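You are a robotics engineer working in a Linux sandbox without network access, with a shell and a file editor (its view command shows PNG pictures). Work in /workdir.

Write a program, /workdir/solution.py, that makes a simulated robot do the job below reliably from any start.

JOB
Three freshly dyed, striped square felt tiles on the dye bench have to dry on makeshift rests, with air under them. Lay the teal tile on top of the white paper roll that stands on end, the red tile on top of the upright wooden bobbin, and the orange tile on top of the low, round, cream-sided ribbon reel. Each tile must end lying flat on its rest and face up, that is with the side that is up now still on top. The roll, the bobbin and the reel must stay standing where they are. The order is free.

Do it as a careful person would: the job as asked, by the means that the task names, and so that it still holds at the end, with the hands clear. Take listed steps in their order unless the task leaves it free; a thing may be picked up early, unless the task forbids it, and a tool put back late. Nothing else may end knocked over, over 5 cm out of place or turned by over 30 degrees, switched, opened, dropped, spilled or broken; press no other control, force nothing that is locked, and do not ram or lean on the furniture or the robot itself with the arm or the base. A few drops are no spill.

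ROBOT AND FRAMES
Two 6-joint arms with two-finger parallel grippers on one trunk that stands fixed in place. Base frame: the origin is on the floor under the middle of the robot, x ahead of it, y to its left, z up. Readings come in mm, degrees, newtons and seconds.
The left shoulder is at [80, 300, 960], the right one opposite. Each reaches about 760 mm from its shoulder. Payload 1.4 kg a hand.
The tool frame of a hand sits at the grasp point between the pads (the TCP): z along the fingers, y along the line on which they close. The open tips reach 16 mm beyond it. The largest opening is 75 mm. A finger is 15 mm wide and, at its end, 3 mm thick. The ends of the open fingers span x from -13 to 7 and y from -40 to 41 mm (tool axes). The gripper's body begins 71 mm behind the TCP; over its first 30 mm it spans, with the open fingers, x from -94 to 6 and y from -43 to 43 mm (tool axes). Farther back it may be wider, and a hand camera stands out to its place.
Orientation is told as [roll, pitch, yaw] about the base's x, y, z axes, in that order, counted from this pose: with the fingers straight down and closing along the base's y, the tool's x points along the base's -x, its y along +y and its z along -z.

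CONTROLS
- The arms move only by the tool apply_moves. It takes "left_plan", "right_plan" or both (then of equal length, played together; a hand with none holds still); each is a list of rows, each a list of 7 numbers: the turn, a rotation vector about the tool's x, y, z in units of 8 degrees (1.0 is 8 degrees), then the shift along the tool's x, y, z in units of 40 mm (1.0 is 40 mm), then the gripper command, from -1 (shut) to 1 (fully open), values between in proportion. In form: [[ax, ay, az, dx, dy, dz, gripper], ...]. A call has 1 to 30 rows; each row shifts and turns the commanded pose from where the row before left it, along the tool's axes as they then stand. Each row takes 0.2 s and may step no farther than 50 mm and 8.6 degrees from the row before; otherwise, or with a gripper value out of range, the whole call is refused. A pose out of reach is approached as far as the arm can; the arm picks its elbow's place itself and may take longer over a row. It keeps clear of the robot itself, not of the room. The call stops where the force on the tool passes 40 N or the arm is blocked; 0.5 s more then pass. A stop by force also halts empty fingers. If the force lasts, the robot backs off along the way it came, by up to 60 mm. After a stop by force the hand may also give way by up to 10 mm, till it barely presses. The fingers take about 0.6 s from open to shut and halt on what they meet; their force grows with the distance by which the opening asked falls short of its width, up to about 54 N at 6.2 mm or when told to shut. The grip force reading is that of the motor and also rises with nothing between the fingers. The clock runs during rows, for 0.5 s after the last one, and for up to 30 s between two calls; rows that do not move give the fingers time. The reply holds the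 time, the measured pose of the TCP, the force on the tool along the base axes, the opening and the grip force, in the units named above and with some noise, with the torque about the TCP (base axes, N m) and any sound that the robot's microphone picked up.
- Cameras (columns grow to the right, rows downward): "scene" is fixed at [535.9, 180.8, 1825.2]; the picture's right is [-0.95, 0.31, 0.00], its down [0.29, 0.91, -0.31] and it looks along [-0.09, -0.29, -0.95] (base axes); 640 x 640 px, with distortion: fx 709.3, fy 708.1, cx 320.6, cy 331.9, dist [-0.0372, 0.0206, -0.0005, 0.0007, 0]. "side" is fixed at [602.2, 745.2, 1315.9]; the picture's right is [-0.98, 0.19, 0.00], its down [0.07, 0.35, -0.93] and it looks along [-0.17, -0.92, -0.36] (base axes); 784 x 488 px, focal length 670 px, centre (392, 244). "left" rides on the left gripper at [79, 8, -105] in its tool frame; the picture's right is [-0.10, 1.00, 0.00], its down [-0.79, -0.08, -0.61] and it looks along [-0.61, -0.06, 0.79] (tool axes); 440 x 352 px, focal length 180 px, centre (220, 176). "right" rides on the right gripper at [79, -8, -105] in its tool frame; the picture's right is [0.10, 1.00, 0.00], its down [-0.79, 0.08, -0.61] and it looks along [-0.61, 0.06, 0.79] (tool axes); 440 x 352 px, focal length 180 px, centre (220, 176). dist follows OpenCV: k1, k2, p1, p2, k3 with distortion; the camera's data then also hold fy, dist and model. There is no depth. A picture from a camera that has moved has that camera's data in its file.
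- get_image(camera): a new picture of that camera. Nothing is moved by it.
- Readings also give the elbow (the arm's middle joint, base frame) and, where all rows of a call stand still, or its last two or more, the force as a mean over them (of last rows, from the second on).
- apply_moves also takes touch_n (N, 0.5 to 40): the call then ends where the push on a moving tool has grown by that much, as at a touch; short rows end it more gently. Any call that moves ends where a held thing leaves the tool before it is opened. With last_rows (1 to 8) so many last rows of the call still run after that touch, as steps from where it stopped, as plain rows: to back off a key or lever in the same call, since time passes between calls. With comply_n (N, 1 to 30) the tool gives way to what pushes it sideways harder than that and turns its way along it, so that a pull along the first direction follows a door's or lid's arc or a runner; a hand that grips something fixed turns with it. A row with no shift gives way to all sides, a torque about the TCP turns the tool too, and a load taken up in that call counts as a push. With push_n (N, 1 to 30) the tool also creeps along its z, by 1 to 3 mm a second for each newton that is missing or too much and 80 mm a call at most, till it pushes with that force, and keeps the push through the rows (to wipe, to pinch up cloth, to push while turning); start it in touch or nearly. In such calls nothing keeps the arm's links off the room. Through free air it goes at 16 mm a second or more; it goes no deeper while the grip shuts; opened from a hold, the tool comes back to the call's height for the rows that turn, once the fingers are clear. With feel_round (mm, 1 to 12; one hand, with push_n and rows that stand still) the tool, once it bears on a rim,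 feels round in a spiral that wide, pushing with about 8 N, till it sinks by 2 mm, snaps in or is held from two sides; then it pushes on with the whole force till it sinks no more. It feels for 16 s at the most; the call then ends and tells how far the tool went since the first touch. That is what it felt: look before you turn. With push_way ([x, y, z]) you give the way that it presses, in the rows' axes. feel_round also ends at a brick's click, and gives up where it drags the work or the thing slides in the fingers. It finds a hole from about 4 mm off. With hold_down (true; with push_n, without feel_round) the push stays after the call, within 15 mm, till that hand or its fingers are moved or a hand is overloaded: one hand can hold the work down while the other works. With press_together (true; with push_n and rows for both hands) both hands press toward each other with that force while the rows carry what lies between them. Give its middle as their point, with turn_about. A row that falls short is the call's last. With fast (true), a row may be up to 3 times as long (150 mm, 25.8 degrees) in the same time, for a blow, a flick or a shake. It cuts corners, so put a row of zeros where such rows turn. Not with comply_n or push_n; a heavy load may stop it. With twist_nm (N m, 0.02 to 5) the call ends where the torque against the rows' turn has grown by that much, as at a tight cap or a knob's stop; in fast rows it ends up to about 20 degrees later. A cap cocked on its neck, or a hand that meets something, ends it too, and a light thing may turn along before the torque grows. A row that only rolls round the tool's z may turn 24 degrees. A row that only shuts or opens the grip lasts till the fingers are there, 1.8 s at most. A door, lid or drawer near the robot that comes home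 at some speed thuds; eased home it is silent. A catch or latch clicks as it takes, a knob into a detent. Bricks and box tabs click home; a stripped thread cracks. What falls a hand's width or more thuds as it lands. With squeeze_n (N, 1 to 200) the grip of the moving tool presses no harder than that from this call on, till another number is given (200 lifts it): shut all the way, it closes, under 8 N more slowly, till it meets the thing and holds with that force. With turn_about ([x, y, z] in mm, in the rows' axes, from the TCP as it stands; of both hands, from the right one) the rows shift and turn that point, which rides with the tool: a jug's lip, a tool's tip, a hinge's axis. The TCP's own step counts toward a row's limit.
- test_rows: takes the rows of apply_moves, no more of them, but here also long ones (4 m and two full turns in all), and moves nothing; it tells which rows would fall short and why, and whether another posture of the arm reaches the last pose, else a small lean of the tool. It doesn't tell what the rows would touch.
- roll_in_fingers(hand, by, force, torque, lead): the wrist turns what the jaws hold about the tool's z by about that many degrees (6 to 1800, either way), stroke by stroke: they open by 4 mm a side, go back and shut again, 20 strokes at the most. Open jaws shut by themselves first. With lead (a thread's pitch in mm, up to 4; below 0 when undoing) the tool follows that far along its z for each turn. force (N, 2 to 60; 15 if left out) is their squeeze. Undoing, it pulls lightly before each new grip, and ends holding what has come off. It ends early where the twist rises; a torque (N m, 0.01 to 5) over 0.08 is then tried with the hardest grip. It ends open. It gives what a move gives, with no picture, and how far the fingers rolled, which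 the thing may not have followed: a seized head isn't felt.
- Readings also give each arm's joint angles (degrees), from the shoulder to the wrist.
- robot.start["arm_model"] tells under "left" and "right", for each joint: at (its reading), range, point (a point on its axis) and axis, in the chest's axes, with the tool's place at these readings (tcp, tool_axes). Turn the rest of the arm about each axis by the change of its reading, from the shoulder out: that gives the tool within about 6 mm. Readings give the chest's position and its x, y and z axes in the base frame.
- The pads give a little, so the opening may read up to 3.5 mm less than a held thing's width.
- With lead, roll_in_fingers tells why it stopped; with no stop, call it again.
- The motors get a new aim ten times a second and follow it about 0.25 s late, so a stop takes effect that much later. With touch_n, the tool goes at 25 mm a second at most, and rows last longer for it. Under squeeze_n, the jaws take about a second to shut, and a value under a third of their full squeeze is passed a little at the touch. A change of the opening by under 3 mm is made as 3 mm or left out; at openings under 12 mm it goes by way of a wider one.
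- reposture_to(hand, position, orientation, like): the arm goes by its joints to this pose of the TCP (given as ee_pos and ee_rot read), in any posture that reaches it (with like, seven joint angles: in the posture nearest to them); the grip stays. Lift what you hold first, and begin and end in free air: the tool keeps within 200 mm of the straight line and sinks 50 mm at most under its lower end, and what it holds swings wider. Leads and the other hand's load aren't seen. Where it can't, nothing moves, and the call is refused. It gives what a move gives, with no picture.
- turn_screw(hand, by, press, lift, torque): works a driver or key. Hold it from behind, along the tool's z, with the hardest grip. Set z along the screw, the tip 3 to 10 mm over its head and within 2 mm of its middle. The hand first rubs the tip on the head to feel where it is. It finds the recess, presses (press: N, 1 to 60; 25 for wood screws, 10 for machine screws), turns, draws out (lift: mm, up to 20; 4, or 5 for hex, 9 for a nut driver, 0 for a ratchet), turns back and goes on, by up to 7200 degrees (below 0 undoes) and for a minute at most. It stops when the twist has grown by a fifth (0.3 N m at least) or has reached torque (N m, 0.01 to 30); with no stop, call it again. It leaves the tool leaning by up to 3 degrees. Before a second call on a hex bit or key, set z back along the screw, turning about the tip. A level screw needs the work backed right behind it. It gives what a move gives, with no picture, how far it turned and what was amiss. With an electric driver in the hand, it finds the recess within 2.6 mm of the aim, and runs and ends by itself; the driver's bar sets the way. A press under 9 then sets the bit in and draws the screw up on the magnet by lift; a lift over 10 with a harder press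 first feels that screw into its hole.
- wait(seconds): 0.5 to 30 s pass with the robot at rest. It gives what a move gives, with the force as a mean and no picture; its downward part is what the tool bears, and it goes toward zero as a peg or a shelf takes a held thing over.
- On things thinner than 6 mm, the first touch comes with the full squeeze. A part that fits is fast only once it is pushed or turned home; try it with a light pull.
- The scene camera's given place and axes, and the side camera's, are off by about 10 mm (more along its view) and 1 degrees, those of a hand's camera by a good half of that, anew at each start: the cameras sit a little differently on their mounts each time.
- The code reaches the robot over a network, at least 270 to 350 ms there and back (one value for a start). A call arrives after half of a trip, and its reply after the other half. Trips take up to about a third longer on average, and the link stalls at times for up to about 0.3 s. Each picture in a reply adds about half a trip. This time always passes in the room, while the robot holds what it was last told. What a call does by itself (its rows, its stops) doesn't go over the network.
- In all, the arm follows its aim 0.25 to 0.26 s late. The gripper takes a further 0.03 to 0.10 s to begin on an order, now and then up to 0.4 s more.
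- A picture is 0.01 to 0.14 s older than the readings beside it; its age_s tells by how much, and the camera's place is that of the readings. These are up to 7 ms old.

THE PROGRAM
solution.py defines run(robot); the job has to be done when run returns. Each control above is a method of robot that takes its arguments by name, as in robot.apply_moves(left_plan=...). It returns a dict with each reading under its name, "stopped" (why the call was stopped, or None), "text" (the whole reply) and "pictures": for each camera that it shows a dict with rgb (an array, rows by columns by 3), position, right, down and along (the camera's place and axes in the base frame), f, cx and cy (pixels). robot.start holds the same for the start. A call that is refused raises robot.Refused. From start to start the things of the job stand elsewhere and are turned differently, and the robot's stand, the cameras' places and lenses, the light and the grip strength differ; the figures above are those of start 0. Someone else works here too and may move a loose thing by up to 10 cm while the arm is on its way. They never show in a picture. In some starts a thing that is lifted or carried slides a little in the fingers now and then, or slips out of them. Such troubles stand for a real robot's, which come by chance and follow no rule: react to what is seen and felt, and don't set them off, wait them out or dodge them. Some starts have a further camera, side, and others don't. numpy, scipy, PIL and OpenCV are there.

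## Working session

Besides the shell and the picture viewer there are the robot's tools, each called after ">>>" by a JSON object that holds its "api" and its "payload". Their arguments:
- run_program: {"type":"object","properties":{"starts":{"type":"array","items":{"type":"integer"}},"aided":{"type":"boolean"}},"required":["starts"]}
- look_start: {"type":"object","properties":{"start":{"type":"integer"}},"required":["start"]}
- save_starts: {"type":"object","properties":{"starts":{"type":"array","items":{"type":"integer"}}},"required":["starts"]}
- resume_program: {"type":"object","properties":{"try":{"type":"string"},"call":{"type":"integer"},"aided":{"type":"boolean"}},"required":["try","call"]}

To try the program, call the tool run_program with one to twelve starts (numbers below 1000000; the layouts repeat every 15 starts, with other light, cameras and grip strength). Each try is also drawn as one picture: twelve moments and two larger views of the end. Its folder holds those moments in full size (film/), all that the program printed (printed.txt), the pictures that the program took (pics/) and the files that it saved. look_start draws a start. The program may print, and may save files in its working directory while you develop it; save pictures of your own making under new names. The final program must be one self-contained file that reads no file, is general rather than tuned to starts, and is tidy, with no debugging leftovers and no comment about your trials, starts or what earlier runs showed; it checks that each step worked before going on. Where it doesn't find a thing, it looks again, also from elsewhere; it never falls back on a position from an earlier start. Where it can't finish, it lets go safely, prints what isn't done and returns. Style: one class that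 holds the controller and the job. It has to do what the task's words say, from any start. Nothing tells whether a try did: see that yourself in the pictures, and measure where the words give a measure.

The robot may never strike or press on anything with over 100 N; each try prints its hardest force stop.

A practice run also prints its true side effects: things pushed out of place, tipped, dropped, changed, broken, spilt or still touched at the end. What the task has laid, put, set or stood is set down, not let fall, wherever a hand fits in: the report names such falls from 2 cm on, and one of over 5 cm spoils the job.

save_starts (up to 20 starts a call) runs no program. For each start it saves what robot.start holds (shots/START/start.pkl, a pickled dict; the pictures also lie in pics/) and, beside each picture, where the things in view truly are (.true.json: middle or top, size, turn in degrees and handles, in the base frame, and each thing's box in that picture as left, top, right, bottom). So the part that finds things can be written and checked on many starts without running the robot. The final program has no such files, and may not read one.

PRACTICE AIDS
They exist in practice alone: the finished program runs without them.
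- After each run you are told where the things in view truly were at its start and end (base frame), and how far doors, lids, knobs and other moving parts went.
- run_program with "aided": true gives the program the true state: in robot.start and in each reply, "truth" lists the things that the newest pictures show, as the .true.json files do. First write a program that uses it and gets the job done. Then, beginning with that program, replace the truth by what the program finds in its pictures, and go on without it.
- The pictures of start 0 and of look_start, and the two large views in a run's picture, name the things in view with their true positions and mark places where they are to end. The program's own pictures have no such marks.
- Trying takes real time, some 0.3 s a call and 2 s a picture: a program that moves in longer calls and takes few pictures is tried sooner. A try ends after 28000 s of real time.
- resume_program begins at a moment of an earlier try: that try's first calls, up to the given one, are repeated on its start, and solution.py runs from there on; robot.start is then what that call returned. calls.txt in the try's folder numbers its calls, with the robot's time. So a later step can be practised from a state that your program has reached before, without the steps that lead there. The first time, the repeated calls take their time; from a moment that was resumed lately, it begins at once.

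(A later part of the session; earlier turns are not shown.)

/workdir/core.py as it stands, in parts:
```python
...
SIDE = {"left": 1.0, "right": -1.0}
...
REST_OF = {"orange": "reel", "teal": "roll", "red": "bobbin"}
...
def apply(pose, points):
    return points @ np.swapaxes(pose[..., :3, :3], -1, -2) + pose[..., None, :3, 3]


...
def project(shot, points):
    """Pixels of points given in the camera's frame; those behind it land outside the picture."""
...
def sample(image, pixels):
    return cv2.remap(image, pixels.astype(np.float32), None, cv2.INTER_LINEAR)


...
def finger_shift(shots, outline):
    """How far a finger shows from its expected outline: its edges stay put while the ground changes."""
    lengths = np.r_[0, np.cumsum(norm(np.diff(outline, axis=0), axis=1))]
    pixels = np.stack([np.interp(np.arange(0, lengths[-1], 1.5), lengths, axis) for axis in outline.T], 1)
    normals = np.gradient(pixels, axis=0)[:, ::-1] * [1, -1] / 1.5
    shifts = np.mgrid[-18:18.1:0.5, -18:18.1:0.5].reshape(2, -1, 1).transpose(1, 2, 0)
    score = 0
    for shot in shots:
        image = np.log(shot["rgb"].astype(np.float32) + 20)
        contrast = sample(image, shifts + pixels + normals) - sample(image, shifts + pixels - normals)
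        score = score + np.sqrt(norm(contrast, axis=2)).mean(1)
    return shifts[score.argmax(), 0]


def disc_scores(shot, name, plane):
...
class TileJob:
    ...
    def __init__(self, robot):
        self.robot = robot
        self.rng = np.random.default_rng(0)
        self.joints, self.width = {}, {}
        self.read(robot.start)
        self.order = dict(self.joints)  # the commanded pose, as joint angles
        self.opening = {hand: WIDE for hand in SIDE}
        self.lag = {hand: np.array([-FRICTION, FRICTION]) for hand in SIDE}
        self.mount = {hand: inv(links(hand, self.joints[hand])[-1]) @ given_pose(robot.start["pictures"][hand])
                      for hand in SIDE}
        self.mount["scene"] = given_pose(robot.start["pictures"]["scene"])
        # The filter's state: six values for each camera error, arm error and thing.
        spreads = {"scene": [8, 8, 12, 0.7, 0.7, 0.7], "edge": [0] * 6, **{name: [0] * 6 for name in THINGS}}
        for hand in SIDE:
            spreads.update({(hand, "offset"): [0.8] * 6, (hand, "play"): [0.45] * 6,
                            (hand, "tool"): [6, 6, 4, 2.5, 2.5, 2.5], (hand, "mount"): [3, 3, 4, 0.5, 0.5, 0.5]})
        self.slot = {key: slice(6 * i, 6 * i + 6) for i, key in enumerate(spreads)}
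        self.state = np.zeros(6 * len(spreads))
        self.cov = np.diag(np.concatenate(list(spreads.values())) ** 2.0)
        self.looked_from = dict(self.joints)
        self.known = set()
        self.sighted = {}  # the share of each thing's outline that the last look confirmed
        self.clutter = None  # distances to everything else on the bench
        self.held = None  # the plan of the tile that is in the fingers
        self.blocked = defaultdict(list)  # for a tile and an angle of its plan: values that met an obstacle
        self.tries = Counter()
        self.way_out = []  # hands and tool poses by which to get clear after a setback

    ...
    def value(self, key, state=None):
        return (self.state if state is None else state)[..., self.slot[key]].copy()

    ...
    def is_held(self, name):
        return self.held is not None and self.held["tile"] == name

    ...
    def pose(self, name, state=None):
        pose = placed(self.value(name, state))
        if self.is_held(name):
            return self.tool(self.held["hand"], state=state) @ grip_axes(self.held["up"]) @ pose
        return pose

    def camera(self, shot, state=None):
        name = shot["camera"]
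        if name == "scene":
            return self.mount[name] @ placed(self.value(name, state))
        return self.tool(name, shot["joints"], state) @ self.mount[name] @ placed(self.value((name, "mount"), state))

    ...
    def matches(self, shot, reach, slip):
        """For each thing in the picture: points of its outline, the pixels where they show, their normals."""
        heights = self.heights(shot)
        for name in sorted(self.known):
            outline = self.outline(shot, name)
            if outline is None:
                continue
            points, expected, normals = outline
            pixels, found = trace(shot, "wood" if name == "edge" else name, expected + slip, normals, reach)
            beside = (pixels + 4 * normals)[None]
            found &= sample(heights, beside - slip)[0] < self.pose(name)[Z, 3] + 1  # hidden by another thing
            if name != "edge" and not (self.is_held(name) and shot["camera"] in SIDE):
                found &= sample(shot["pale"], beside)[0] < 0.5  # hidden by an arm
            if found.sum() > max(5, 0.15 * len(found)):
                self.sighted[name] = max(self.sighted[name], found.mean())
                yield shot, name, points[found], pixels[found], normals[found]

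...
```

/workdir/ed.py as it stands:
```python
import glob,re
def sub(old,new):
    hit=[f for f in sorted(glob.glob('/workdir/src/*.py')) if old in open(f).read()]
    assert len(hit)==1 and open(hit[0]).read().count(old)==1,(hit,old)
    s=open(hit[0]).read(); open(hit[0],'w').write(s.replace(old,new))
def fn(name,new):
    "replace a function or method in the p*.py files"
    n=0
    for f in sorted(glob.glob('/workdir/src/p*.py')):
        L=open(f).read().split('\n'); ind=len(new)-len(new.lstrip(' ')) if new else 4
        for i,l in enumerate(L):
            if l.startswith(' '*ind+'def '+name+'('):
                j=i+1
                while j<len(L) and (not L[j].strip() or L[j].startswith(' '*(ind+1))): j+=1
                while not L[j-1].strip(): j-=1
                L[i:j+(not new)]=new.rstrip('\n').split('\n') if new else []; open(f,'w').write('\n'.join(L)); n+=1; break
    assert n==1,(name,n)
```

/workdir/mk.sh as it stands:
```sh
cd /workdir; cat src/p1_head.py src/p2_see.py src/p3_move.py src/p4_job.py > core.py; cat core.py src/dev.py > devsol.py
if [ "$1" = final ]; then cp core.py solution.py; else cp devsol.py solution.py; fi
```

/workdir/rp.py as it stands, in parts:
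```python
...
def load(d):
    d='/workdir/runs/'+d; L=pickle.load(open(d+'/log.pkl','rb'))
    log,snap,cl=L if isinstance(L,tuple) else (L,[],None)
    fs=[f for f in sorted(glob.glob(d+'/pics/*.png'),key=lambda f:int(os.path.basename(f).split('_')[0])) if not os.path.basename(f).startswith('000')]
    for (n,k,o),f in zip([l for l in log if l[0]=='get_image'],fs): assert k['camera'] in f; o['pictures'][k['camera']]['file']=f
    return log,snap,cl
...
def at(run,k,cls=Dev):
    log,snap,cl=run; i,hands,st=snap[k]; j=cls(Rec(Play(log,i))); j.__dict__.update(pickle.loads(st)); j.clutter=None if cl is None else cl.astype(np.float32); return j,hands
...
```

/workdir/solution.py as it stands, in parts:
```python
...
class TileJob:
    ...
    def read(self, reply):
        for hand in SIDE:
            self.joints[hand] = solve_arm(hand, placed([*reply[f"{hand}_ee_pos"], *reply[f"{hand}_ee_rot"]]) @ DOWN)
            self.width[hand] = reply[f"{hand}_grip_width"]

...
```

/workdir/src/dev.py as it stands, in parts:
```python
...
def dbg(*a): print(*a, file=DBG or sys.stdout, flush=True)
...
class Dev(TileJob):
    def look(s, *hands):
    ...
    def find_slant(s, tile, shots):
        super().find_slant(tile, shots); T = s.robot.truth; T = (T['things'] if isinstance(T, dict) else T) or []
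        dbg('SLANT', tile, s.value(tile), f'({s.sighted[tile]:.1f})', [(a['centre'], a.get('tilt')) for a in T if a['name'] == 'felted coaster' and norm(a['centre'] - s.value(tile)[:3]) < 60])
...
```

View /workdir/v/a.png

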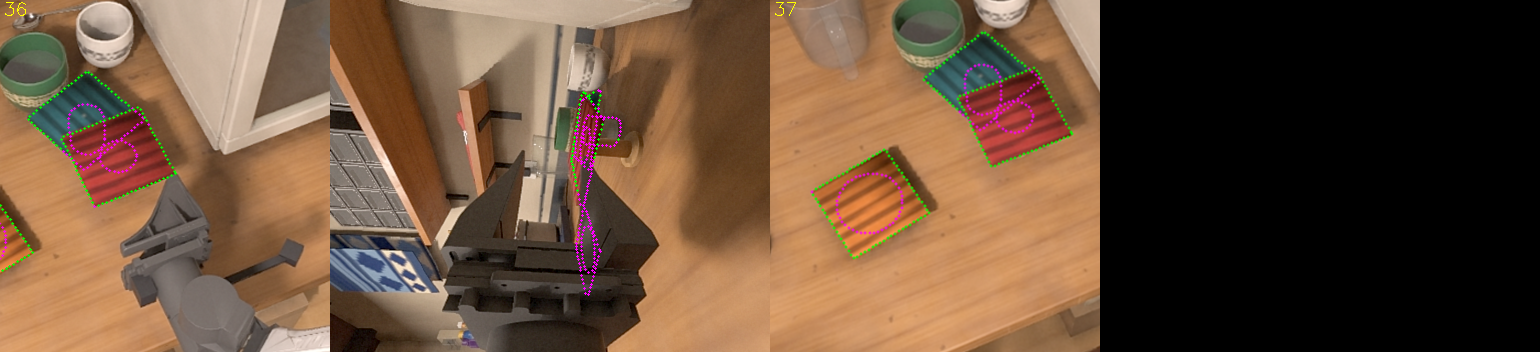

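```bash
cd /workdir && cat > e.py <<'EOF'
from ed import *
sub('''            found &= sample(heights, beside - slip)[0] < self.pose(name)[Z, 3] + 1  # hidden by another thing
            if name != "edge" and not (self.is_held(name) and shot["camera"] in SIDE):
                found &= sample(shot["pale"], beside)[0] < 0.5  # hidden by an arm
            if found.sum() > max(5, 0.15 * len(found)):
                self.sighted[name] = max(self.sighted[name], found.mean())
''','''            uncovered = sample(heights, beside - slip)[0] < self.pose(name)[Z, 3] + 1
            found &= uncovered
            self.sighted[name] = max(self.sighted[name], found.mean() / max(uncovered.mean(), 0.5))
            if name != "edge" and not (self.is_held(name) and shot["camera"] in SIDE):
                found &= sample(shot["pale"], beside)[0] < 0.5  # this may be the outline of an arm
            if found.sum() > max(5, 0.15 * len(found)):
''')
sub('''the share of each thing's outline that the last look confirmed''','''the share of each thing's uncovered outline that the last look confirmed''')
sub('''            for shot in shots:
                view = inv(self.camera(shot)) @ poses
                inner, outer = project(shot, apply(view, 0.9 * face)), project(shot, apply(view, 1.15 * rim))
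                total += sample(shot["wood"] - shot[tile], inner).mean(1) + sample(shot[tile], outer).mean(1)
            return total

''','''            for shot, misfit in zip(shots, misfits):
                view = inv(self.camera(shot)) @ poses
                inner, outer = project(shot, apply(view, 0.9 * face)), project(shot, apply(view, 1.15 * rim))
                total += sample(misfit, inner).mean(1) + sample(shot[tile], outer).mean(1)
            return total

        weights = {**dict.fromkeys(REST_OF, 0.8), tile: 1.0}  # another tile may cover part of it
        misfits = [shot["wood"] - sum(weights[name] * shot[name] for name in REST_OF) for shot in shots]
''')
EOF
python e.py && sh mk.sh && cat > x5.py <<'EOF'
from rp import *
import re
for r in sys.argv[1:]:
    run=load(r); k=-1; done=0
    for l in open(f'runs/{r}/dbg.txt'):
        m=re.match(r'  look(\d+)',l)
        if m: k=int(m[1])
        if l.startswith('SLANT') and done<2:
            done+=1; tile=l.split()[1]; shots=[]
            for kk in (k-2,k-1,k):
                j,h=at(run,kk,TileJob); shots+=j.look(*h)
            j.find_slant(tile,shots); print(r,k,l.strip()[6:150]); print('      now',j.value(tile),round(j.sighted[tile],2))
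EOF
python x5.py 025_start45 024_start58 $(cd runs; grep -l SLANT 016_*/dbg.txt | cut -d/ -f1)
```

```text
025_start45 40 teal [ 697.4 -105.5  933.4   -4.8   -0.4  -71.3] (0.4) [([694.0, -108.0, 933.0], 0)]
      now [ 644.5 -114.2  932.9  -27.4   13.6  -85.9] 0.22
025_start45 43 teal [708.7 -96.3 945.4 -22.6   1.3 -80.8] (0.4) [([694.0, -108.0, 933.0], 0)]
      now [ 647.1 -120.3  930.2  -35.8  -16.6  -87.7] 0.0
024_start58 21 orange [405.3 363.6 892.1  -2.    3.7 -16.4] (0.9) [([406.0, 369.0, 883.0], 0)]
      now [405.3 363.6 892.1  -2.    3.7 -16.4] 0.95
016_start15 27 teal [ 699.7 -161.7  912.7   32.5    0.9    4.6] (0.7) [([700.0, -164.0, 912.0], 33)]
      now [ 699.7 -161.7  912.6   32.5    0.9    4.6] 0.93
016_start15 30 teal [ 699.5 -161.6  914.2   32.6    1.     4.6] (0.7) [([700.0, -164.0, 912.0], 33)]
      now [ 699.5 -161.5  914.4   32.6    0.9    4.6] 0.92
016_start17 17 orange [503.5 176.  882.3  -0.9   0.6  25.6] (1.0) [([510.0, 174.0, 883.0], 0)]
      now [503.5 175.9 882.3  -0.8   0.6  25.6] 1.0
016_start17 39 teal [ 505.  -147.3  882.6    0.3    0.4  -20.8] (1.0) [([511.0, -149.0, 883.0], 0)]
      now [ 505.  -147.4  882.6    0.3    0.4  -20.8] 0.97
016_start19 27 teal [ 422.3 -111.3  889.4    0.2    0.2   12.2] (1.0) [([417.0, -114.0, 889.0], 0), ([436.0, -100.0, 883.0], 0)]
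      now [ 422.2 -111.2  889.5    0.2    0.2   12.2] 0.98
016_start20 18 orange [446.1 193.  884.    0.2   0.4 -32.1] (0.9) [([444.0, 193.0, 883.0], 0)]
      now [446.1 193.  884.    0.3   0.3 -32.2] 0.98
016_start20 39 teal [ 562.  -104.3  911.     8.1  -22.9    8.4] (0.7) [([558.0, -105.0, 911.0], 156)]
      now [ 562.  -104.3  911.1    8.1  -23.     8.4] 0.98
016_start22 17 orange [556.7 153.8 881.3   0.3   1.8  41. ] (1.0) [([557.0, 153.0, 883.0], 0)]
      now [556.7 153.8 881.2   0.2   1.8  41. ] 1.0
016_start22 50 red [392.9  42.7 882.9  -0.7  -0.1  13.9] (1.0) [([393.0, 39.0, 883.0], 0)]
      now [392.9  42.7 883.   -0.6  -0.   13.9] 0.99
```

```bash
cd /workdir && cat > e.py <<'EOF'
from ed import *
sub('''            for shot, misfit in zip(shots, misfits):
                view = inv(self.camera(shot)) @ poses
                inner, outer = project(shot, apply(view, 0.9 * face)), project(shot, apply(view, 1.15 * rim))
                total += sample(misfit, inner).mean(1) + sample(shot[tile], outer).mean(1)
            return total

        weights = {**dict.fromkeys(REST_OF, 0.8), tile: 1.0}  # another tile may cover part of it
        misfits = [shot["wood"] - sum(weights[name] * shot[name] for name in REST_OF) for shot in shots]
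''','''            for shot in shots:
                view = inv(self.camera(shot)) @ poses
                inner, outer = project(shot, apply(view, 0.9 * face)), project(shot, apply(view, 1.15 * rim))
                area = abs(inv(view)[:, Z, 3]) / norm(view[:, :3, 3], axis=1)
                total += area * sample(shot["wood"] - shot[tile], inner).mean(1) + sample(shot[tile], outer).mean(1)
            return total

''')
EOF
python e.py && sh mk.sh && python x5.py 025_start45 024_start58 $(cd runs; grep -l SLANT 016_*/dbg.txt | cut -d/ -f1) | grep -o "now.*\|\[(\[.*" | paste - -
```

```text
[([694.0, -108.0, 933.0], 0)]	now [ 700.4 -108.1  925.1   -1.9   -1.6  -70. ] 0.8
[([694.0, -108.0, 933.0], 0)]	now [ 696.4 -106.6  931.6   -1.9   -0.9  -70. ] 0.79
[([406.0, 369.0, 883.0], 0)]	now [407.3 366.  885.1  -0.8  -0.5 -17.1] 0.96
[([700.0, -164.0, 912.0], 33)]	now [ 699.9 -161.8  912.3   32.3    1.     4.5] 0.93
[([700.0, -164.0, 912.0], 33)]	now [ 699.3 -161.4  914.7   32.4    0.8    4.5] 0.91
[([510.0, 174.0, 883.0], 0)]	now [503.  176.1 882.4  -0.8   0.4  25.7] 1.0
[([511.0, -149.0, 883.0], 0)]	now [ 505.  -147.3  882.6    0.3    0.4  -20.8] 0.97
[([417.0, -114.0, 889.0], 0), ([436.0, -100.0, 883.0], 0)]	now [ 422.2 -111.2  889.3    0.2   -0.    12.2] 0.99
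[([444.0, 193.0, 883.0], 0)]	now [445.9 193.1 883.8   0.7  -0.1 -32.2] 0.98
[([558.0, -105.0, 911.0], 156)]	now [ 562.  -104.2  911.     8.2  -23.1    8.3] 0.98
[([557.0, 153.0, 883.0], 0)]	now [556.5 153.9 881.4   0.2   1.6  41. ] 0.99
[([393.0, 39.0, 883.0], 0)]	now [392.8  42.8 882.9  -0.7  -0.3  13.8] 0.99
```

```bash
cd /workdir && sh mk.sh final && cp -r src src_026 && python - <<'EOF'
import ast,re,collections
s=open('solution.py').read(); t=ast.parse(s)
words=collections.Counter(re.findall(r'\w+',s))
defs=[n.name for n in ast.walk(t) if isinstance(n,(ast.FunctionDef,ast.ClassDef))]
defs+=[x.id for n in t.body if isinstance(n,ast.Assign) for x in ast.walk(n) if isinstance(x,ast.Name) and isinstance(x.ctx,ast.Store)]
defs+=[a.asname or a.name for n in t.body if isinstance(n,(ast.Import,ast.ImportFrom)) for a in n.names]
print('unused',[d for d in defs if words[d]<2])
for f in ast.walk(t):
    if isinstance(f,ast.FunctionDef):
        st={x.id for x in ast.walk(f) if isinstance(x,ast.Name) and isinstance(x.ctx,ast.Store)}|{a.arg for a in f.args.args}
        ld={x.id for x in ast.walk(f) if isinstance(x,ast.Name) and isinstance(x.ctx,ast.Load)}
        if st-ld-{'_'}: print(f.name, st-ld-{'_'})
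print(max(map(len,s.split('\n'))), re.findall(r'truth|open\(|pickle|dbg',s))
EOF
```

```text
unused ['__init__']
pinch_poses {'self'}
lookouts {'self'}
120 []
```

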